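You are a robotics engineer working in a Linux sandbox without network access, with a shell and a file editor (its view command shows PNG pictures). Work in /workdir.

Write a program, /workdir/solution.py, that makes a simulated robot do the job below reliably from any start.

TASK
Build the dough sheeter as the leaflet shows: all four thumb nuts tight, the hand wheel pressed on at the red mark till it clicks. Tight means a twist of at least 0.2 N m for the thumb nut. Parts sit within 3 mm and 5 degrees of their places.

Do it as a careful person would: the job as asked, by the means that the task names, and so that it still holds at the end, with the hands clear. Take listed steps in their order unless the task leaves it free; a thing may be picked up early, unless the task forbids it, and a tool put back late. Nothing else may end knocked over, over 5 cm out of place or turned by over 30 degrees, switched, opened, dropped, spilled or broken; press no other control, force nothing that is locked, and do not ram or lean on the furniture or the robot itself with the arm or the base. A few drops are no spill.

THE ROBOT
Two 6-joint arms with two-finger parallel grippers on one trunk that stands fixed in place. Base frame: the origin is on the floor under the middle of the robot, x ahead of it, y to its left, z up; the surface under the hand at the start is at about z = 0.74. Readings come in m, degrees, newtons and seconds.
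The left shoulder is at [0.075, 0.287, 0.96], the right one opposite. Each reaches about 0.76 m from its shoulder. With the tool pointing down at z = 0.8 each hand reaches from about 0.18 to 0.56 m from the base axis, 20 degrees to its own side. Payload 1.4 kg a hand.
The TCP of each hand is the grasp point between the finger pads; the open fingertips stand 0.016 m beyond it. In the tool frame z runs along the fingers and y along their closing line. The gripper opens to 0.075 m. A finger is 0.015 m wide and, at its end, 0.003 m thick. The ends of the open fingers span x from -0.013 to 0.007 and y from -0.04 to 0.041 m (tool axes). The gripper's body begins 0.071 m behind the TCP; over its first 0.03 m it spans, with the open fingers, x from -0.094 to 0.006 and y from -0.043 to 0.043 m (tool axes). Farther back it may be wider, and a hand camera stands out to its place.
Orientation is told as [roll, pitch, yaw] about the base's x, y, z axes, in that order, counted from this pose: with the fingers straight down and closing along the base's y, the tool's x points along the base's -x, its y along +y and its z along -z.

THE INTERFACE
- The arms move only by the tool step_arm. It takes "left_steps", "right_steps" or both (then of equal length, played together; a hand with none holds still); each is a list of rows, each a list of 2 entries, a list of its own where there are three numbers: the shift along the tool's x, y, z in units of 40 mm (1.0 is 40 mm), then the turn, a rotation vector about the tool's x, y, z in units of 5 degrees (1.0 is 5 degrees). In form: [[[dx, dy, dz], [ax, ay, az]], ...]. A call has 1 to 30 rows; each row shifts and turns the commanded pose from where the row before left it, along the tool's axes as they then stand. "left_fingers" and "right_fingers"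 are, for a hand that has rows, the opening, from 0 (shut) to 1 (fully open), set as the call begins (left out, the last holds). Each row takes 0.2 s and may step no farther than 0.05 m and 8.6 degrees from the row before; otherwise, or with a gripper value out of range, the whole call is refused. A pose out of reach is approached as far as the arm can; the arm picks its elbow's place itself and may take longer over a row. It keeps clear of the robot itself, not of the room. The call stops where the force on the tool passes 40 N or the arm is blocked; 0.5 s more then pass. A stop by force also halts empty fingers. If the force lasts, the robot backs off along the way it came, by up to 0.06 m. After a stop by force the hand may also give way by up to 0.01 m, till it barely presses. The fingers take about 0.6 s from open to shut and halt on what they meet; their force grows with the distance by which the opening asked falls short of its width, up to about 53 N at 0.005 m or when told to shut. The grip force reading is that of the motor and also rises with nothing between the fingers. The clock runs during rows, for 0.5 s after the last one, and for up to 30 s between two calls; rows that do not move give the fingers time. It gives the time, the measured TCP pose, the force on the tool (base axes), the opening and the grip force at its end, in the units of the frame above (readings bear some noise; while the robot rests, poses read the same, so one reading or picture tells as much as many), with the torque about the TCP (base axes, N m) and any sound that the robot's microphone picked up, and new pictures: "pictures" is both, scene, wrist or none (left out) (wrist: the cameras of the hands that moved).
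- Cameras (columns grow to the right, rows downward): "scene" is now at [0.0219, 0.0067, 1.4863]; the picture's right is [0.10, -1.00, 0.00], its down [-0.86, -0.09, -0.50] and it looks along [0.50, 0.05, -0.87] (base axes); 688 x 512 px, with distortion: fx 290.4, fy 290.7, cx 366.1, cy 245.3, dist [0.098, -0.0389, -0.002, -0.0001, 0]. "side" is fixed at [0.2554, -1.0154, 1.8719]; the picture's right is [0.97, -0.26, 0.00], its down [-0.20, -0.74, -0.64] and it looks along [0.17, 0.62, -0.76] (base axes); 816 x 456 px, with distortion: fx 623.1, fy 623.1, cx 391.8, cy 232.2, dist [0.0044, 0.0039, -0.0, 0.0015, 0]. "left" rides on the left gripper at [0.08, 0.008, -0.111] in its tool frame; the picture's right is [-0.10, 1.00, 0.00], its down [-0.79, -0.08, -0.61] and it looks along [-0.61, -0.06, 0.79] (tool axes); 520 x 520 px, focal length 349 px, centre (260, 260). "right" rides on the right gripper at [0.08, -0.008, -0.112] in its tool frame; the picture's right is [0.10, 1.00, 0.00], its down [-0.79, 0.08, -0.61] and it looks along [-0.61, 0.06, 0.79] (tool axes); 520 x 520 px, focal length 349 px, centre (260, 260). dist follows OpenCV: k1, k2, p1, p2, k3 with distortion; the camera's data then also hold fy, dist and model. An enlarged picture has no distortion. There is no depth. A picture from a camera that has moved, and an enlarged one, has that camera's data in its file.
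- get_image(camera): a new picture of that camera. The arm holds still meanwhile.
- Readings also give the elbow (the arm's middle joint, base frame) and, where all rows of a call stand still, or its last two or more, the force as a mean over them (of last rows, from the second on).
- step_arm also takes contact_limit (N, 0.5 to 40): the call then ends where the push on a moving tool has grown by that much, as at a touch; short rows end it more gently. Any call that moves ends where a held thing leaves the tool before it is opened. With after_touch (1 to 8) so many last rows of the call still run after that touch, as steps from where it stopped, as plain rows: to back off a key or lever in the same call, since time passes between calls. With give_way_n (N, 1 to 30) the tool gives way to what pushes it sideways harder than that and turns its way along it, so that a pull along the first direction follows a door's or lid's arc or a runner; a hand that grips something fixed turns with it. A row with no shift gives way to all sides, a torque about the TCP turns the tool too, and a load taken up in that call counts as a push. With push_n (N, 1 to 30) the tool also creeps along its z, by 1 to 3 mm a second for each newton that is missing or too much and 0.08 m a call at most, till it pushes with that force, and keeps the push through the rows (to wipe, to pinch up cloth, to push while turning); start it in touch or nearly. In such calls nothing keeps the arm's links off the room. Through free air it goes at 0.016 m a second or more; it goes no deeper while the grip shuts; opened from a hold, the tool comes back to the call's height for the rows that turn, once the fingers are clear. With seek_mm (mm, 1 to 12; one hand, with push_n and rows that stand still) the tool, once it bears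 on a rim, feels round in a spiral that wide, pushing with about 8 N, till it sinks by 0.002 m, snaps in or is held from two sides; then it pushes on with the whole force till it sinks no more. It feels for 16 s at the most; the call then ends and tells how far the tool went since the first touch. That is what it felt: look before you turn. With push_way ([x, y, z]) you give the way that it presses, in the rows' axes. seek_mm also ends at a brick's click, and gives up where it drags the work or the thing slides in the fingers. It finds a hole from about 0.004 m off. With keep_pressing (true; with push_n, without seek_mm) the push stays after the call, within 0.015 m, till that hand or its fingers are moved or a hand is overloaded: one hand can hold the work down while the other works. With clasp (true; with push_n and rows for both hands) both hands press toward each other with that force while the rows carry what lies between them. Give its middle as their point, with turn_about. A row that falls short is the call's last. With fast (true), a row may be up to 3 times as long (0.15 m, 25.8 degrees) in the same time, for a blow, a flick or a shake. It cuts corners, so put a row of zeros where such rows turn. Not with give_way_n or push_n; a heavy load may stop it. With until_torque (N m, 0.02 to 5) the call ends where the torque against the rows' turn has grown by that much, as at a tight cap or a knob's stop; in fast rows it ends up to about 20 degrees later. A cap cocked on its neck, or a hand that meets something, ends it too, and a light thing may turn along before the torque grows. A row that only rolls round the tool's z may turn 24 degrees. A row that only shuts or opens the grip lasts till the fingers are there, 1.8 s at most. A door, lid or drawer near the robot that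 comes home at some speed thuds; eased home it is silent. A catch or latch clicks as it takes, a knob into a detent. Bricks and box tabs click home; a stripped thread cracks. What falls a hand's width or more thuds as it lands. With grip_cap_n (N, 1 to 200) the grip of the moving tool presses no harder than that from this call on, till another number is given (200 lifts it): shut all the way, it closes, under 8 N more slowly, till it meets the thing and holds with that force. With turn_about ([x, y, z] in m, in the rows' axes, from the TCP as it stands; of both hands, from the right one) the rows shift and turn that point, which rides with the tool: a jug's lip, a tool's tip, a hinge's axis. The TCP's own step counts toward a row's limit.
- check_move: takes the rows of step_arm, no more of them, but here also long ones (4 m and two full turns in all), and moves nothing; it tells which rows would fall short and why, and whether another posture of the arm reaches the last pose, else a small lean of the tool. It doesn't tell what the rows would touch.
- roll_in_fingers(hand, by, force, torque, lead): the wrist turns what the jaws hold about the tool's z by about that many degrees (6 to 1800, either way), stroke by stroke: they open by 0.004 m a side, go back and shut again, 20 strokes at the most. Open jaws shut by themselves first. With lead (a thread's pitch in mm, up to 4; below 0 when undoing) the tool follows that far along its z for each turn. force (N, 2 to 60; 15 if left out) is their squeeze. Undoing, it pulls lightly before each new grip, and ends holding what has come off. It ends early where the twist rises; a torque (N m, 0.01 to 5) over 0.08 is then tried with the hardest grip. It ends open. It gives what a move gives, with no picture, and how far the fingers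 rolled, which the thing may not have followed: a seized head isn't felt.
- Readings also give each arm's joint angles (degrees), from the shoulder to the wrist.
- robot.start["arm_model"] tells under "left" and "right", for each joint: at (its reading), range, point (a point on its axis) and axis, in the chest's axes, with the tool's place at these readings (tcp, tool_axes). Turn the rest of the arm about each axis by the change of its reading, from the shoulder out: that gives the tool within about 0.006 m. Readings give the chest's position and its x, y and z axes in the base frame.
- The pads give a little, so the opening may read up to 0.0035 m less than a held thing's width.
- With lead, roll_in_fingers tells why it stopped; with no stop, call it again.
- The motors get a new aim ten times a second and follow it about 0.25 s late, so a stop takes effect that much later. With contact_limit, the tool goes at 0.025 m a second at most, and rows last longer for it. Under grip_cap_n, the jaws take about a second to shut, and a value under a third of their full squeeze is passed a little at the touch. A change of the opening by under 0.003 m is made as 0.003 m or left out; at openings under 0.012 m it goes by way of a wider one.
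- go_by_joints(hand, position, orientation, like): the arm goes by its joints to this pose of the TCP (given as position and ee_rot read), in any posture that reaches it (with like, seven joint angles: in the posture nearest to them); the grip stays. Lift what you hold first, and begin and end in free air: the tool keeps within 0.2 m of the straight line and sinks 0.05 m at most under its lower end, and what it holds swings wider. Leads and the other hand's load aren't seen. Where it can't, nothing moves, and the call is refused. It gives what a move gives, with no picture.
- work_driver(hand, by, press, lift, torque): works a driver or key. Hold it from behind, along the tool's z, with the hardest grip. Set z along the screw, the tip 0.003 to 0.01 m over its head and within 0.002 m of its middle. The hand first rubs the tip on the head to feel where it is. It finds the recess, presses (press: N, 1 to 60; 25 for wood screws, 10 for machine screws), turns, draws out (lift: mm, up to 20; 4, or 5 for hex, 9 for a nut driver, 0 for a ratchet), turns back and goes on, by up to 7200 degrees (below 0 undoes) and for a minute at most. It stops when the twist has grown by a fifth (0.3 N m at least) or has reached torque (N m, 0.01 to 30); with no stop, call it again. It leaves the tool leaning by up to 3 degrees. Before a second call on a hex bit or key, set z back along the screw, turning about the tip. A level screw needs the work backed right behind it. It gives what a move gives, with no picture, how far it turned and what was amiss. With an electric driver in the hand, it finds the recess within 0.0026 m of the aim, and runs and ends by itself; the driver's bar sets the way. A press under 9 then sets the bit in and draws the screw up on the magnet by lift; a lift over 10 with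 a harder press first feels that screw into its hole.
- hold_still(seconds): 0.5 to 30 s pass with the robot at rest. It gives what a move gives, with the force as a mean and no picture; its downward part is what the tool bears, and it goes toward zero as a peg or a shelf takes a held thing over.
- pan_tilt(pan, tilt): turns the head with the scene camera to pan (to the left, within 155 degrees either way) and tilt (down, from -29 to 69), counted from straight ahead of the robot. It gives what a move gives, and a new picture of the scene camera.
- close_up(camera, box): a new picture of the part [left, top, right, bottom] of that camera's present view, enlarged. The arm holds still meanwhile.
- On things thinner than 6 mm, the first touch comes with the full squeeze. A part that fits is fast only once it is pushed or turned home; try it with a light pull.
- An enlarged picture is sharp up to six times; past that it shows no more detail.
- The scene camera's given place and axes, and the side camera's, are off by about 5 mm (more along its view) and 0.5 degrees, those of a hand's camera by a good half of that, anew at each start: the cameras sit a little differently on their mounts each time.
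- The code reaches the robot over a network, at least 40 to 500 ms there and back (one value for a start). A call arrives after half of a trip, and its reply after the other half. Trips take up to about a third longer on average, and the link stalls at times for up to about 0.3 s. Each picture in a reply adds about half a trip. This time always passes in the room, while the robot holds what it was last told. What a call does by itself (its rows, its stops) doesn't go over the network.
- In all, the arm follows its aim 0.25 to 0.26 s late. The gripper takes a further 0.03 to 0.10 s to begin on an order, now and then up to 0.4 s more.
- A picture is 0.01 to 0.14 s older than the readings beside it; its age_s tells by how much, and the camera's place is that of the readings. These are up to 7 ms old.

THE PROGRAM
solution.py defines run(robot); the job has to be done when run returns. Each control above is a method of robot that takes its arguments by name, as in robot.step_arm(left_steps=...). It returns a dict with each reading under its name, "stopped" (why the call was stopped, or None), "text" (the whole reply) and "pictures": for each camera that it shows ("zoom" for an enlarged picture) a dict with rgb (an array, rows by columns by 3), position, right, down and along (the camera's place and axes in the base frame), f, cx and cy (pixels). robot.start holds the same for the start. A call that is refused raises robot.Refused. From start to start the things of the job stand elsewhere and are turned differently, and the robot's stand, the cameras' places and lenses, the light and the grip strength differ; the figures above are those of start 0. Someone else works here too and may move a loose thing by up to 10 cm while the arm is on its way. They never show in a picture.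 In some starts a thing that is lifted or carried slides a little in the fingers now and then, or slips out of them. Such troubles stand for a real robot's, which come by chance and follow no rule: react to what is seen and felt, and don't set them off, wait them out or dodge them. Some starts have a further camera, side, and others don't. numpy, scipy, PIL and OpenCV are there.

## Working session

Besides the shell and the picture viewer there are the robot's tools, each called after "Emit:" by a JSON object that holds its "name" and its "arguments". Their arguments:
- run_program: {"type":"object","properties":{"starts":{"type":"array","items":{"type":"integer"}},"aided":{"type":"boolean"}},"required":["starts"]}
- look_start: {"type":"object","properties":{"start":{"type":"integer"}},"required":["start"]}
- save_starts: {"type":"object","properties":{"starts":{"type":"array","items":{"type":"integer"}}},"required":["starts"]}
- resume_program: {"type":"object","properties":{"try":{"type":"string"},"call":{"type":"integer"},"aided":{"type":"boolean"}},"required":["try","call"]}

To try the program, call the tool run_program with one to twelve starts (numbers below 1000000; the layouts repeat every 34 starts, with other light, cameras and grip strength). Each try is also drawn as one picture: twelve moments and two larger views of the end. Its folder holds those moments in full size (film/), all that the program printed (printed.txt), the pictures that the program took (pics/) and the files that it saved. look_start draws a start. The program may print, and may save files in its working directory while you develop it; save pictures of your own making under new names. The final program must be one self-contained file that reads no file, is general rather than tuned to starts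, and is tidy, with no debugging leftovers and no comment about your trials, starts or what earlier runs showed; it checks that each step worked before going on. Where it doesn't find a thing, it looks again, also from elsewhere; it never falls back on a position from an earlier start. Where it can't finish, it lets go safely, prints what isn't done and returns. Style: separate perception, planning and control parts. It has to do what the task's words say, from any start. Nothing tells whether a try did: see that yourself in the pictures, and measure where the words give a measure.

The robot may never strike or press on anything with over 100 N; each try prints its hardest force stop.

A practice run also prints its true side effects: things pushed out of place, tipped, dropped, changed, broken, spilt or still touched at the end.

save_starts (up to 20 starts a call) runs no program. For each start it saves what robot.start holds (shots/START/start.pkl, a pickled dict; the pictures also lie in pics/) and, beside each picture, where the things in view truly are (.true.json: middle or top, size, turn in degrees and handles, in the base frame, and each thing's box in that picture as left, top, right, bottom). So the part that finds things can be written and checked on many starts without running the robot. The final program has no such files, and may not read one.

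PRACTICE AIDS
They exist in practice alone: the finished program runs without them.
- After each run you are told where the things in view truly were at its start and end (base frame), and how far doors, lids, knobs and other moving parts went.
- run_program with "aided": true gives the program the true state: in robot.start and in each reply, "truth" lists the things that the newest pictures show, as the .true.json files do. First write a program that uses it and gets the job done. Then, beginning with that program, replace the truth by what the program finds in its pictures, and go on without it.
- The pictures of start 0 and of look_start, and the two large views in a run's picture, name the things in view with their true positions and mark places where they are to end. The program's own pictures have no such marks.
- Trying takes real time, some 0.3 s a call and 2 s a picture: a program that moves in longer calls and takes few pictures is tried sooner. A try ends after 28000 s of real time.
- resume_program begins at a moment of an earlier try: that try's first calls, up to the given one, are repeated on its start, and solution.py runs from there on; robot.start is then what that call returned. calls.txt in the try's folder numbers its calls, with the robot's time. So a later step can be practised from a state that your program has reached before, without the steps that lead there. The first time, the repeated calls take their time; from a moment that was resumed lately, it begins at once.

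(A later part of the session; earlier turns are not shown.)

```bash
cd /workdir; wc -l src/*.py; cat src/j_steps.py
```

```text
   278 src/a_geom.py
   139 src/b_parts.py
   138 src/c_robot.py
   225 src/d_vision.py
   193 src/e_survey.py
   162 src/ee_hunt.py
   371 src/f_track.py
   582 src/g_plan.py
   128 src/h_control.py
   292 src/i_job.py
   330 src/j_steps.py
  2838 total


# ======================================================================================
# The job
# ======================================================================================

SEATED_TORQUE, LEAST_TORQUE, TIGHT_TORQUE, TIGHTENING_STEP = 0.13, 0.25, 0.4, 5 * DEG
SHAFT_END, BARREL_MEETS, JOURNAL_MEETS = 19 * MM, 28 * MM, 15 * MM
MOST_MOVES, MOST_SETBACKS, MOST_PULLS, EASY_PULL = 30, 8, 12, 4
PECK, PECK_GAP, PECK_SINK = 12 * MM, 3.5 * MM, 2.7 * MM
PECK_SPOTS = [[(0, 0)] + [(1.8 * MM, a) for a in (0, 180, 60, 240, 120, 300)],
              [(3.3 * MM, a) for a in (0, 180, 30, 210, 150, 330, 60, 240, 120, 300, 90, 270)],
              [(1.6 * MM, a) for a in (30, 210, 150, 330, 90, 270)]]


class Job(Workshop):
    """The steps of the leaflet, and what is done when one of them goes wrong."""

    def peck_around(self, arm, way, spots):
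        """From where the held part has met something, tries the tool at spots across way; tells if it went in."""
        met = arm.pose
        arm.settle(shifted(met, -PECK_GAP * way), 0.8 * MM, 6)
        for k, spot in enumerate(spots):
            aside = spot - arm.pose[:3, 3]
            arm.nudge([-PECK / 2 * way * (k > 0)] * 2 + [aside - (aside @ way) * way] + [PECK / 3 * way] * 3)
            if (arm.pose - met)[:3, 3] @ way > PECK_SINK:
                return True
        arm.nudge([-PECK / 2 * way] * 2)
        return False

    def work_in(self, arm, goal, way, meets, stop):
        """Brings the held part along way till it is short of goal by stop; its counterpart begins short of goal by meets.

        Gives the goal, put right across way by where the part has gone in.
        """
        def found_goal():
            miss = (arm.pose @ arm.grip - goal)[:3, 3]
            return shifted(goal, miss - (miss @ way) * way)

        kind = arm.part.kind
        for spots in PECK_SPOTS:
            self.align(arm, shifted(goal, -(meets + 4 * MM) * way))
            for attempt in range(3):
                arm.glide(shifted(found_goal() if attempt else goal, -stop * way) @ inverse(arm.grip), 0.15, contact_limit=15)
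                view, pose = self.look(arm, touching=True), arm.pose @ arm.grip
                short, slope = shortfall(kind, pose, goal, way), (pose - goal)[2, 0]
                if short <= (meets + stop) / 2:
                    return goal if kind in ROLLERS else found_goal()
                if kind in ROLLERS and short > BARREL_MEETS - 6 * MM and abs(slope) > 1.7 * DEG:
                    goal = goal @ frame((-1.5 * MM * np.sign(slope), 0, 0))  # away from the block that bears the higher end
                    break
                ray = unit((pose - view.pose)[:3, 3])
                deeper = np.clip(short - meets + 0.5 * MM, -2 * MM, 2 * MM) / max(ray @ way, 0.6)
                middle, across = (arm.pose - pose + goal)[:3, 3] - deeper * ray, unit(ray - (ray @ way) * way)
                around = [middle + radius * rot_of(angle * DEG * way) @ across for radius, angle in spots]
                if attempt == 2 or not self.peck_around(arm, way, around):
                    break
            arm.settle(shifted(arm.pose, -PECK * way), 3 * MM)
        raise Setback('the part does not go in')

    def lower_onto(self, arm, seat, leg):
        """Lowers the held part onto its studs or pins, or between the blocks and into their notches."""
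        top = self.world.base.at[2] + (PIN_TOP if seat.kind == 'board' else STUD_TOP) * MM
        meets = BARREL_MEETS if seat.kind in ROLLERS else top - leg.goal[2, 3] + STUD_X * MM * abs(leg.goal[2, 1]) * (seat.kind == 'guard')
        self.travel(arm, arm.model.joints_for(shifted(leg.goal, seat.entry) @ inverse(arm.grip))[0])
        if seat.entry[2] > meets + 0.02:
            self.look(arm)
            arm.glide(shifted(leg.goal, (meets + 8 * MM) * UP) @ inverse(arm.grip))
        heights = [h for h in (meets - 11 * MM, meets - 45 * MM) if h > leg.drop + 4 * MM and seat.kind != 'guard'] + [leg.drop]
        goal = self.work_in(arm, leg.goal, -UP, meets, heights[0])
        if seat.kind in ROLLERS:
            goal = self.work_in(arm, goal, -UP, JOURNAL_MEETS, leg.drop)
        for height in heights:
            for _ in range(3):
                if shortfall(seat.kind, arm.pose @ arm.grip, goal, -UP) > height + 4 * MM:
                    self.slide_down(arm, shifted(goal, height * UP))
        self.leave_in(arm, seat, goal)

    def slide_down(self, arm, pose):
        arm.glide(pose @ inverse(arm.grip), 0.15, contact_limit=15)
        self.look(arm, touching=True)

    def leave_in(self, arm, seat, goal):
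        """Lets the held part go, in or over its seat, and sees that it is seated."""
        part = arm.part
        self.let_go(arm, min(self.world.base.pose @ seat.poses, key=lambda pose: gap_between(pose, goal)[1]), 'mounted')
        self.lift(arm)
        if self.look(arm, part if part.kind in ROLLERS else None).shares.get(part, 0) < FOUND_SHARE:
            self.check_seated(part)
        seated = seated_pose(self.world.base, seat, part)
        if seated is None:
            part.state = 'lost'
            raise Setback('the part is off its seat')
        if part.kind not in ROLLERS:
            part.pose = seated

    def ease(self, part, seat, goal):
        """Grips a part that has jammed on its studs and sets it level; one that no hand gets at is left to the nuts."""
        leg = self.planner(part).easing_leg(goal)
        if leg is None:
            part.pose, part.state = goal, 'mounted'
            return
        part.failures.append(leg)
        arm = self.use(leg.hand)
        if self.take(arm, part, leg):
            goal = shifted(goal, (part.pose - goal)[:3, 3] * (1, 1, 0))
            for height in (leg.drop + MM, leg.drop - MM):
                self.slide_down(arm, shifted(goal, height * UP))
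            self.leave_in(arm, seat, goal)

    def check_seated(self, part):
        """Has the head take a look at a part that was let go over its seat."""
        for arm in self.arms.values():
            self.park(arm)
        view = self.head_view(part.at, 0.21)
        if place_camera(view, self.world.standing(), (), HeadEye.DOUBT, part) and view.shares.get(part, 1) < FOUND_SHARE:
            part.state = 'lost'
            raise Setback('the part is not in its seat')

    def tighten(self, arm, nut, angle):
        """With the hardest grip, turns a nut on by small steps, by that angle at most; gives the twist that it took."""
        arm.set_opening(0)
        if arm.opening < NUT_PINCH - 3 * MM:
            raise Setback('the fingers miss the nut')
        torques = [0.0]
        while len(torques) * TIGHTENING_STEP < angle and np.mean(torques[-2:]) < TIGHT_TORQUE:
            if len(torques) > 3 and max(torques) < SEATED_TORQUE:
                break
            arm.turn_about(nut.at, -TIGHTENING_STEP)
            torques.append(arm.reads('torque')[2])
        arm.set_opening(NUT_OPENING)
        return np.convolve(torques, (0.5, 0.5)).max()

    def screw_down(self, nut, seat):
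        """Runs a nut that sits on its stud down with a light grip, stroke by stroke, and tightens it."""
        top = (self.world.base.pose @ seat.poses[0])[:3, 3]
        stroke = plan_stroke(self.planner(nut), top, self.busy)
        if stroke is None:
            raise Setback('no hand can turn the nut')
        arm = self.use(stroke.hand)

        def arc(first, last, shift=np.zeros(3), step=20 * DEG):
            angles = span(first, last, step)
            return np.array([frame(nut.at + shift * k / (len(angles) - 1), rot_z(-a)) @ stroke.start for k, a in enumerate(angles)])

        def start():
            return frame(nut.at) @ stroke.start

        def come_down():
            self.look(arm)
            arm.glide(start(), 0.2)
            self.look(arm)
            arm.settle(start(), 0.7 * MM, 2)

        self.hover(arm, arc(0, stroke.angle)[-1], (0.025, 0.015), NUT_OPENING)
        self.look(arm)
        self.hover(arm, start(), (0.025, 0.015))
        come_down()
        descent, run, twists = THREAD_PITCH * stroke.angle / (2 * np.pi), top[2] - nut.at[2], []
        seated = run > 0.85 * THREAD_LENGTH
        while run < 1.6 * THREAD_LENGTH:
            if seated and run > 0.7 * THREAD_LENGTH:
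                arm.settle(start(), 0.7 * MM, 2)
                twists.append(self.tighten(arm, nut, min(stroke.angle, 50 * DEG)))
                if twists[-1] > 0.85 * TIGHT_TORQUE or sum(twist > LEAST_TORQUE for twist in twists) > 1:
                    nut.pose = frame(top - THREAD_LENGTH * UP, nut.pose[:3, :3])
                    self.lift(arm)
                    return self.look(arm)
                arm.settle(start(), 0.7 * MM, 3)
                if twists[-1] > LEAST_TORQUE:
                    continue
            drift, sink = (arm.pose - start())[:3, 3], np.clip(THREAD_LENGTH - run, 0, descent) * UP
            stopped = arm.twirl(arc(0, stroke.angle, -sink), NUT_PINCH)
            if stopped or arm.reads('grasp_force') < 5:
                raise Setback(stopped or 'the fingers miss the nut')
            nut.pose, run = shifted(nut.pose, -sink), run + descent
            seated = arm.reads('torque')[2] > SEATED_TORQUE or run > 1.1 * THREAD_LENGTH
            arm.twirl(arc(stroke.angle, 0, -0.4 * drift, stroke.step), NUT_OPENING)
            if gap_between(arm.pose, start())[0] > 5.5 * MM:
                arm.glide(shifted(start(), 0.02 * UP))
                come_down()
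        raise Setback('the nut does not get tight')

    def press_on(self, arm, seat, leg):
        """Slides the held wheel onto the shaft and presses till it clicks."""
        entry = self.world.base.pose[:3, :3] @ seat.entry
        way = -unit(entry)
        self.travel(arm, arm.model.joints_for(shifted(leg.goal, entry) @ inverse(arm.grip))[0])
        goal = self.work_in(arm, leg.goal, way, SHAFT_END, 7 * MM)
        self.link.heard = ''
        for _ in range(3):
            arm.glide(goal @ inverse(arm.grip), 0.1)
            pushes = 0
            while pushes < 20 and not self.link.heard:
                pushes += 1
                if arm.nudge([2 * MM * way, 0 * way]):
                    pushes = 0
                    break
            if pushes:
                arm.nudge([-2 * MM * way] * pushes)
            if self.link.heard:
                break
        else:
            raise Setback('the wheel does not click')
        self.look(arm, touching=True)
        arm.settle(goal @ inverse(arm.grip), 0.7 * MM, 2)
        self.let_go(arm, leg.goal, 'mounted', FINGER_GAP)
        arm.glide(shifted(arm.pose, -0.035 * way))
        self.look(arm)

    def carry_out(self, part, leg, seat):
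        """Takes a part and brings it where the leg ends."""
        arm = self.use(leg.hand)
        try:
            if not self.take(arm, part, leg):
                return
            self.pick_up(arm)
            if not leg.final:
                self.put_down(arm, leg.goal)
            elif seat.kind == 'wheel':
                self.press_on(arm, seat, arm.leg)
            else:
                self.lower_onto(arm, seat, arm.leg)
        except Setback:
            if part.state != 'lost':
                part.failures.append(leg)
            raise

    def free(self, part, seat):
        """Draws a part to where a hand can take it, or first moves away a loose part that is in its way."""
        planner = self.planner(part)
        pull, at_hand = plan_pull(planner), any(np.isfinite(planner.picks(hand, part.pose)[0]).any() for hand in SIDE)
        if at_hand or pull is None or pull.cost > EASY_PULL:
            move = plan_clearing(self.world, self.models, part, seat, -np.inf if at_hand else pull.cost if pull else np.inf)
            if move:
                return self.carry_out(*move, None)
        if pull is None or part.pulls >= MOST_PULLS:
            raise Setback('no hand gets at the part')
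        part.pulls += 1
        self.drag(part, pull)

    def advance(self, seat):
        """Brings a part one leg nearer to its seat; one that has fallen goes first."""
        parts = self.world.of_kind(seat.kind, 'loose')
        parts = [part for part in parts if part.askew] or parts
        if not parts:
            raise Setback('the part is not to be seen')
        for part in parts:
            goal = pose_below(self.world.base, seat, part)
            if goal is not None:
                return self.ease(part, seat, goal)
        legs = [(part, leg) for part in parts for leg in [self.planner(part).next_leg(seat)] if leg]
        if legs:
            self.carry_out(*min(legs, key=lambda pair: pair[1].cost), seat)
        elif any(np.isfinite(self.planner(parts[0]).mounts(hand, seat)[0]).any() for hand in SIDE):
            self.free(min(parts, key=lambda part: min(np.linalg.norm(part.at - arm_root(hand)) for hand in SIDE)), seat)
        else:
            raise Setback('no hand gets at the seat')

    def withdraw(self):
        """Puts back what a hand still holds and takes the hands clear."""
        for arm in self.arms.values():
            if arm.part:
                self.lay_aside(arm)
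            elif not self.is_parked(arm):
                if arm.opening > 3 * MM and arm.reads('grasp_force') > 10:
                    arm.set_opening(arm.opening + FINGER_GAP)
                self.lift(arm)
            self.park(arm)

    def complete(self, seat):
        """Does one step of the leaflet, with fresh looks and new tries where it goes wrong; tells if it is done."""
        before, setbacks, upset = self.world.assembly(), 0, False
        for _ in range(MOST_MOVES):
            try:
                if upset:
                    self.withdraw()
                    self.survey(seat if len(self.world.assembly()) == len(before) else None)
                    upset = False
                placed = [part for part in self.world.assembly() if part not in before]
                if not placed:
                    self.advance(seat)
                    continue
                if seat.kind == 'nut':
                    self.screw_down(placed[0], seat)
                return True
            except TROUBLES as setback:
                print(f'{seat.name}: {setback}')
                setbacks, upset = setbacks + 1, True
                if setbacks > MOST_SETBACKS:
                    break
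        return False

    def prepare(self):
        """Finds the base and all parts; what the head does not find is looked for with the hands."""
        self.clear_view()
        self.survey()
        if self.world.unseen():
            self.survey()
        if not self.world.of_kind('base'):
            raise Setback('the base is not to be seen')
        for kind, count in self.world.unseen().items():
            for _ in range(count):
                self.world.add(kind, self.world.base.pose).state = 'lost'
        if self.world.lost():
            self.survey()

    def finish(self):
        """Leaves the hands empty and clear."""
        for _ in range(3):
            try:
                return self.withdraw()
            except TROUBLES as setback:
                print(f'taking the hands clear: {setback}')


def run(robot):
    job, steps = Job(robot), leaflet_steps()
    undone = list(steps)
    try:
        job.prepare()
        for seat in steps:
            if job.complete(seat):
                undone = [other for other in undone if other is not seat]
            elif seat.kind != 'nut':
                break
    except TROUBLES as setback:
        print(setback)
    job.finish()
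    print('Not done: ' + ', '.join(seat.name for seat in undone) if undone else 'The sheeter is built.')
```

```bash
cd /workdir; cat src/i_job.py
```

```text
# ======================================================================================
# Control: the moves that all steps have in common
# ======================================================================================

HEAD_PAN, HEAD_TILT = 8, 56
GRIP_SHARE, BASE_SHARE = 0.4, 0.33
LONG_PARTS = ROLLERS + ('board', 'guard')
HIDING_PLACES = [(0.14, 0, 0), (0, 0.14, 0), (0, -0.16, 0), (-0.14, 0, 0)]
SURVEY_SPOTS = list(itertools.product((0.35, 0.62), (0.58, 0.28, -0.04, -0.36)))


def parking_joints(hand):
    return np.array([87 * SIDE[hand], -7, 106, 80, 0, 0]) * DEG


class Workshop:
    """The arms and what is known of the table, with the moves that all steps have in common."""

    def __init__(self, robot):
        self.link = Link(robot)
        self.arms = {hand: Arm(self.link, hand) for hand in SIDE}
        self.models = {hand: arm.model for hand, arm in self.arms.items()}
        self.head, self.world, self.busy = HeadEye(), World(None), None

    def planner(self, part):
        return Planner(self.world, self.models, part)

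    def travel(self, arm, joints, opening=None):
        load = carry(arm.grip, arm.part.shape.sparse_skin) if arm.part else None
        terrain = Terrain(self.world.standing())
        sunk = terrain.hand_lifts(arm.model, arm.joints[None], arm.opening, load)[0, 2]
        if sunk > 0:
            self.lift(arm, sunk + np.array([15, 8, 2]) * MM)
        *low, start = low_way(arm.model, terrain, arm.joints, joints, arm.opening, load) if arm.part else [arm.joints]
        route = plan_route(arm.model, terrain, start, joints, max(arm.opening, opening or 0), load)
        if route is None:
            raise Setback('there is no clear way for the arm')
        stopped = arm.swing(low + route, 0.6 if arm.part else 0.9, opening=opening)
        if stopped:
            raise Setback(stopped)

    def is_parked(self, arm):
        return np.abs(arm.joints - parking_joints(arm.hand)).max() < 10 * DEG

    def park(self, arm):
        if not self.is_parked(arm):
            self.travel(arm, parking_joints(arm.hand))

    def clear_view(self):
        """Takes the arms from where they start to the sides, high over a table that has not been seen yet."""
        for arm in self.arms.values():
            raised = np.minimum(arm.joints + np.array([0, -12, 0, 12, 0, 0]) * DEG, JOINT_HIGH - 3 * DEG)
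            arm.swing([arm.joints, raised, parking_joints(arm.hand)])

    def head_view(self, point, half):
        picture = self.link.call('close_up', camera='scene', box=self.head.box(point, half))['pictures']['zoom']
        return self.head.view(picture, [(hand, arm.model.chain(arm.joints), arm.opening) for hand, arm in self.arms.items()])

    def survey(self, seat=None):
        """Looks over the whole table with the head and brings the world up to date; seat is the one that is being filled."""
        for arm in self.arms.values():
            self.park(arm)
        if self.head.whole is None:
            self.head.whole = View(self.link.call('pan_tilt', pan=HEAD_PAN, tilt=HEAD_TILT)['pictures']['scene'])
        survey = Survey([self.head_view((x, y, TABLE_Z), 0.3) for x, y in SURVEY_SPOTS], self.world.outline)
        first = not self.world.of_kind('base')
        motion = take_stock(self.world, survey, HeadEye.FIRST_DOUBT if first else HeadEye.DOUBT)
        if first:
            self.head.correct(motion)
        for view in survey.views:
            view.pose = inverse(motion) @ view.pose
        for part in sorted(self.world.lost(), key=lambda part: not (seat and part.kind == seat.kind)):
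            self.hunt(part, survey, seat if seat and part.kind == seat.kind else None)

    def glance(self, point, height, eyes):
        """A survey of the surroundings of a point through a hand's camera, or None where no hand gets there."""
        glance = plan_glance(self.world, self.arms, point, height, eyes)
        if glance is None:
            return None
        arm = self.use(glance.hand)
        self.travel(arm, glance.joints, FULL_OPENING)
        return Survey([self.look(arm)], self.world.outline)

    def hunt(self, part, survey, seat):
        """Looks for a lost part in the head's survey and from other places, till two of them agree on how it lies."""
        base, last = self.world.base, carry(part.pose, part.shape.middle)
        hints = [part.pose]
        if seat:
            hints += [shifted(base.pose @ seat.poses[0], share * base.pose[:3, :3] @ seat.entry) for share in np.linspace(0, 1, 12)]
        hunt = Hunt(part.kind, last, [other.body for other in self.world.standing()], hints)
        hunt.look_through(survey)
        spots = [last] * 2 + list(carry(base.pose, HIDING_PLACES))
        height = max(base.at[2] + 0.11, last[2] - 0.01) + 0.06 * (part.kind in LONG_PARTS)
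        for spot in spots:
            for point in ([hunt.middle(hunt.lead().pose)] if hunt.lead() else []) + [np.r_[spot[:2], TABLE_Z + 0.02]]:
                seen = self.glance(point, max(height, point[2] + 0.07), [other.eye for other in hunt.surveys])
                if seen:
                    hunt.look_through(seen)
                    break
            if hunt.found():
                break
        if hunt.lead():
            part.come_to_rest(hunt.lead().pose)
        if seat and seated_pose(base, seat, part) is not None:
            part.pose, part.state = seated_pose(base, seat, part), 'mounted'

    def picture(self, arm):
        reply = self.link.call('get_image', camera=arm.hand)
        return dict(self.link.reading, pictures=reply['pictures'])

    def look(self, arm, focus=None, reading=None, slip=SMALL_SLIP, touching=False):
        """Takes a picture with a hand's camera, and of a long part over the base with the head's too, and learns from it.

        A held part that is touching the assembly is only sought near its last place in the fingers.
        The view that it gives tells how well each part, and the assembly as a whole, was borne out.
        """
        view = arm.eye.view(reading or self.picture(arm))
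        arm.eye.hide_hand(view)
        standing, assembly = self.world.standing(), [part.body for part in self.world.assembly()]

        def held():
            return [(arm.part.shape, view.pose @ inverse(arm.eye.mount) @ arm.grip)] if arm.part else []

        def weigh(views):
            view.shares[arm.part], grip = arm.eye.weigh_grip(views, arm.part, arm.grip, assembly, slip, not touching)
            if view.shares[arm.part] > GRIP_SHARE:
                arm.grip = grip

        if arm.part:
            weigh([view])
        arm.eye.locate(view, standing, held(), focus)
        view.base_share = view.share(assembly, held(), 2.5)
        if focus and focus.state == 'loose' and view.shares.get(focus, 0) < 0.7:
            look_around(view, focus, [part.body for part in self.world.standing(but=focus) if part.kind != 'cradle'])
        if arm.part and arm.part.kind in LONG_PARTS and np.linalg.norm((held()[0][1] - self.world.base.pose)[:2, 3]) < 0.08:
            second = self.head_view(held()[0][1][:3, 3], 0.21)
            if place_camera(second, standing, held(), HeadEye.DOUBT):
                arm.eye.locate_by(view, second, held()[0], assembly)
                weigh([view, second])
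                view.base_share = max(view.base_share, second.share(assembly, held(), 2.5))
        return view

    def calibrate(self, arm):
        """Looks at the table from several postures, to learn the errors of the arm and of its camera's mount."""
        side, readings = SIDE[arm.hand], []
        for x, y, z, yaw, tilt in ((0.40, 0.30, 0.96, -10, 8), (0.44, 0.16, 0.96, -70, 15), (0.46, 0.36, 0.94, 55, 20)):
            pose = frame((x, side * y + 0.08 * (side < 0), z), tool_turned(side * yaw * DEG, tilt * DEG))
            self.travel(arm, arm.model.joints_for(pose)[0], FULL_OPENING)
            readings.append(self.picture(arm))
        arm.eye.calibrate(readings)
        for reading in readings:
            arm.model.travel(np.ones(6))
            self.look(arm, reading=reading)
        arm.calibrated = True

    def use(self, hand):
        """The arm of that side, ready for work, with the other one out of its way."""
        for other in self.arms.values():
            if other.hand != hand:
                self.park(other)
        if not self.arms[hand].calibrated:
            self.calibrate(self.arms[hand])
        self.busy = hand
        return self.arms[hand]

    def hover(self, arm, pose, heights, opening=None):
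        """Brings the tool over a pose, at the first of the heights that the arm reaches with some room."""
        q, room = arm.model.joints_for(np.array([shifted(pose, height * UP) for height in heights]))
        self.travel(arm, q[np.argmax(np.minimum(room, 0.3))], opening)

    def lift(self, arm, heights=(0.05, 0.035, 0.025, 0.015), way=UP):
        """Raises the tool by the first of the heights that the arm reaches; at full stretch it also draws it in."""
        inward = unit((arm_root(arm.hand) - arm.pose[:3, 3]) * (1, 1, 0))
        poses = np.array([shifted(arm.pose, height * way + pull * inward) for pull in (0, 4 * MM, 10 * MM, 25 * MM) for height in heights])
        target = poses[np.argmax(np.minimum(arm.model.joints_for(poses)[1], 0.05))]
        for _ in range(4):
            stopped = arm.glide(target)
            if stopped:
                raise Setback(stopped)
            if arm.pose[2, 3] > target[2, 3] - 8 * MM:
                return

    def come_upon(self, arm, part, place, opening):
        """Brings the tool down to a place in the part's frame, by sight; gives False where the part is not as planned."""
        planned = part.pose
        way = way_out(planned @ place) if opening else UP
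        self.hover(arm, shifted(planned @ place, 0.025 * way), (0.045, 0.025, 0.01), opening)
        for height in (0.025, 0.012, 0) if way[2] < 0.99 else (0.016, 0):
            if self.look(arm, part).shares.get(part, 0) < FOUND_SHARE:
                part.state = 'lost'
                raise Setback('the part is not where it was')
            shift, turn = gap_between(planned, part.pose)
            if shift > 6 * MM or turn > 6 * DEG:
                return False
            arm.glide(shifted(part.pose @ place, height * way), 0.3 if height else 0.2)
        arm.settle(part.pose @ place, 0.7 * MM, 2)
        return True

    def take(self, arm, part, leg):
        """Grips the part as planned; gives False where it has to be planned anew."""
        grasp = inverse(part.pose) @ leg.lying @ leg.grasp.pose
        if not self.come_upon(arm, part, grasp, min(leg.grasp.width + FINGER_GAP, FULL_OPENING)):
            return False
        if gap_between(arm.pose, part.pose @ grasp)[0] > 4 * MM:
            raise Setback('the hand does not get to the part')
        arm.set_opening(0)
        if not -4.5 * MM < arm.opening - leg.grasp.width < 2 * MM:
            raise Setback('the grip closed on something else')
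        lying = part.pose @ grasp @ inverse(leg.grasp.pose)
        arm.part, arm.leg, arm.grip, part.state = part, leg._replace(lying=lying), inverse(arm.pose) @ lying, 'held'
        arm.grip[1, 3] = inverse(leg.grasp.pose)[1, 3]
        return True

    def pick_up(self, arm):
        self.lift(arm)
        arm.model.loosen(1.5)
        if self.look(arm, slip=FRESH_SLIP).shares[arm.part] < GRIP_SHARE:
            raise Setback('the part does not sit right in the hand')

    def let_go(self, arm, pose, state, gap=RELEASE_GAP):
        part, arm.part = arm.part, None
        part.pose, part.state = pose, state
        arm.set_opening(arm.opening + gap + 1.5 * MM)
        arm.model.loosen(1.5)

    def align(self, arm, pose, within=0.6 * MM, tries=4):
        """Brings the held part to a pose, by sight."""
        for k in range(tries):
            view = self.look(arm, slip=FRESH_SLIP if k == 0 else SMALL_SLIP)
            if view.base_share < BASE_SHARE:
                arm.model.loosen(5)
                view = self.look(arm, slip=FRESH_SLIP)
            if view.base_share < BASE_SHARE:
                raise Setback('the base is not where it was')
            if view.shares[arm.part] < GRIP_SHARE:
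                raise Setback('the part does not sit right in the hand')
            shift, turn = gap_between(arm.pose @ arm.grip, pose)
            if shift < 1.3 * within and turn < within / 0.06:
                return
            arm.settle(pose @ inverse(arm.grip), within)

    def put_down(self, arm, spot):
        self.hover(arm, spot @ inverse(arm.grip), (LIFT, 0.025))
        self.look(arm, slip=FRESH_SLIP)
        arm.glide(shifted(spot, 6 * MM * UP) @ inverse(arm.grip), contact_limit=20)
        self.look(arm)
        arm.glide(spot @ inverse(arm.grip), 0.1, contact_limit=15)
        part, pose = arm.part, arm.pose @ arm.grip
        on_table = carry(spot, part.shape.skin)[:, 2].min() < TABLE_Z + 1.5 * MM
        rest = nearest_rest(part.kind, pose)[2] if on_table else nudged(spot, twist_between(spot, pose) * (1, 1, 0, 0, 0, 1))
        topples = gap_between(pose, rest)[1] > 30 * DEG
        self.let_go(arm, rest, 'lost' if topples else 'loose', FINGER_GAP)
        if topples:
            self.lift(arm, (0.085, 0.07, 0.05, 0.03), -unit(arm.pose[:3, 2] * (1, 1, 0.5)))
        self.lift(arm)
        if topples:
            self.survey()

    def lay_aside(self, arm):
        """Lays the held part back where it lay, else on a free spot, else on whatever is under the hand."""
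        part = arm.part
        free = Planner(self.world, self.models, part, grasps=[arm.leg.grasp]).resting_place(arm.hand)
        for spot in [arm.leg.lying] * (not part.askew) + [free] * (free is not None):
            try:
                self.lift(arm)
                return self.put_down(arm, spot)
            except Setback:
                if arm.part is None:
                    raise
        height = carry(arm.pose @ arm.grip, part.shape.sparse_skin)[:, 2].min() - TABLE_Z
        try:
            arm.glide(shifted(arm.pose, -height * UP), 0.15, contact_limit=10)
        finally:
            if arm.part:
                self.let_go(arm, arm.pose @ arm.grip, 'lost', FINGER_GAP)
        self.lift(arm)

    def drag(self, part, pull):
        """Draws a part over the table with the shut fingers."""
        arm, planned = self.use(pull.hand), part.pose
        if not self.come_upon(arm, part, inverse(part.pose) @ shifted(pull.start, 2 * MM * UP), 0):
            return
        steps = [1.3 * MM] * 12 + [4 * MM] * int(round(np.linalg.norm(pull.way) / (4 * MM)) - 3)
        stopped = arm.nudge(np.zeros((8, 3)), pull.press) or arm.nudge(np.outer(steps, unit(pull.way)), pull.press)
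        part.pose = part.pose @ inverse(planned) @ pull.goal
        self.lift(arm)
        arm.model.loosen(3)
        if stopped or part.askew or self.look(arm, part).shares.get(part, 0) < FOUND_SHARE:
            part.state = 'lost'
            self.survey()
```

```bash
cd /workdir; cat src/h_control.py
```

```text
# ======================================================================================
# Control: moving an arm to true poses
# ======================================================================================

class Setback(Exception):
    """A step did not go as planned."""


TROUBLES = (Setback, ValueError, LookupError, ArithmeticError, cv2.error)


class Link:
    """The robot's controls, with its latest readings."""

    def __init__(self, robot):
        self.robot, self.reading, self.heard = robot, robot.start, ''

    def call(self, control, **arguments):
        try:
            reply = getattr(self.robot, control)(**arguments)
        except self.robot.Refused as refusal:
            raise Setback(f'{control} was refused: {refusal}')
        if 'left_position' in reply:
            self.reading = reply
        self.heard += str(reply.get('heard') or '')
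        return reply


def rows_through(poses):
    steps = [inverse(a) @ b for a, b in zip(poses, poses[1:])]
    return [[(step[:3, 3] / 0.04).tolist(), (vector_of(step[:3, :3]) / (5 * DEG)).tolist()] for step in steps]


STILL = [[0.0, 0.0, 0.0], [0.0, 0.0, 0.0]]


class Arm:
    def __init__(self, link, hand):
        self.link, self.hand = link, hand
        self.model = ArmModel(hand)
        self.eye = HandEye(hand, self.model, link.reading)
        self.part, self.grip, self.leg, self.calibrated = None, None, None, False

    def reads(self, name):
        return self.link.reading[f'{self.hand}_{name}']

    @property
    def joints(self):
        return read_joints(self.hand, self.link.reading)

    @property
    def pose(self):
        return self.model.true_pose(self.joints, read_pose(self.hand, self.link.reading))

    @property
    def opening(self):
        return self.reads('gripper_width')

    def step(self, rows, opening=None, **options):
        """Plays the rows; tells why they were stopped, if they were."""
        if opening is not None:
            options[self.hand + '_fingers'] = float(np.clip(opening / FULL_OPENING, 0, 1))
        for k in range(0, len(rows), 30):
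            before = self.joints
            stopped = self.link.call('step_arm', **{self.hand + '_steps': rows[k:k + 30]}, **options)['stopped']
            self.model.travel(self.joints - before)
            if self.part and abs(self.opening - self.leg.grasp.width) > 5.5 * MM:
                self.part.state, self.part.pose, self.part = 'lost', self.pose @ self.grip, None
                raise Setback('the part slipped out of the fingers')
            if stopped:
                return stopped
        return None

    def follow(self, q, pace, **options):
        """Goes along finely spaced joint angles, starting and stopping gently; pace is the share of the top speed."""
        poses = arm_chain(self.hand, q).tool
        shifts, turns = np.transpose(list(map(gap_between, poses, poses[1:])))
        bends = np.abs(np.diff(q[:, 2])) * np.sqrt(unsteadiness(q[1:]))
        lengths = np.r_[0, np.cumsum(np.maximum.reduce([shifts / 0.04, turns / (7 * DEG), bends / (3 * DEG)]) + 1e-6)]
        count = int(np.ceil(lengths[-1] / pace))
        if count > 1:
            count += 2
        speeds = np.minimum(np.minimum(np.arange(count), np.arange(count)[::-1]) + 1, 3)
        marks = np.cumsum(speeds) / speeds.sum() * lengths[-1]
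        q = np.column_stack([np.interp(marks, lengths, column) for column in q.T])
        rows = rows_through([read_pose(self.hand, self.link.reading), *arm_chain(self.hand, q).tool])
        return self.step(rows + [STILL] * int(9 * np.sqrt(unsteadiness(q[-1]))), **options)

    def swing(self, waypoints, pace=0.9, **options):
        return self.follow(joint_path(waypoints, 2 * DEG), pace, **options)

    def glide(self, pose, pace=0.3, **options):
        """Takes the tool straight to a true pose."""
        start = self.pose
        twist = twist_between(start, pose)
        q, room = self.model.joints_for(np.array([nudged(start, k * twist) for k in np.linspace(0, 1, 9)]))
        if room[-1] < -0.1:
            raise Setback('a pose is out of reach')
        return self.follow(q, pace, **options)

    def settle(self, pose, within=0.8 * MM, tries=3):
        """Glides to a pose and works off what the soft joints leave over."""
        for _ in range(tries):
            if is_near(self.pose, pose, within):
                return
            if self.glide(pose):
                raise Setback('the hand met something')

    def set_opening(self, opening, **options):
        return self.step([STILL], opening, **options)

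    def nudge(self, shifts, press=None):
        """Shifts the commanded pose row by row, whatever holds the tool back; with press, bears down meanwhile."""
        axes = self.pose[:3, :3]
        options = {'push_n': press, 'push_way': (-UP @ axes).tolist()} if press else {}
        return self.step([[(shift @ axes / 0.04).tolist(), STILL[1]] for shift in shifts], **options)

    def twirl(self, poses, opening):
        """Opens or shuts the fingers, then shifts the commanded pose briskly as from one of the true poses to the next."""
        read = arm_chain(self.hand, self.model.joints_for(poses)[0]).tool
        return self.step([STILL] + rows_through(read), opening, fast=True)

    def turn_about(self, point, angle):
        """Turns the commanded pose a little about the upright through a point, and waits for the readings to settle."""
        turn = frame(point, rot_z(angle)) @ frame(-point)
        return self.step(rows_through([self.pose, turn @ self.pose]) + [STILL] * 2)
```

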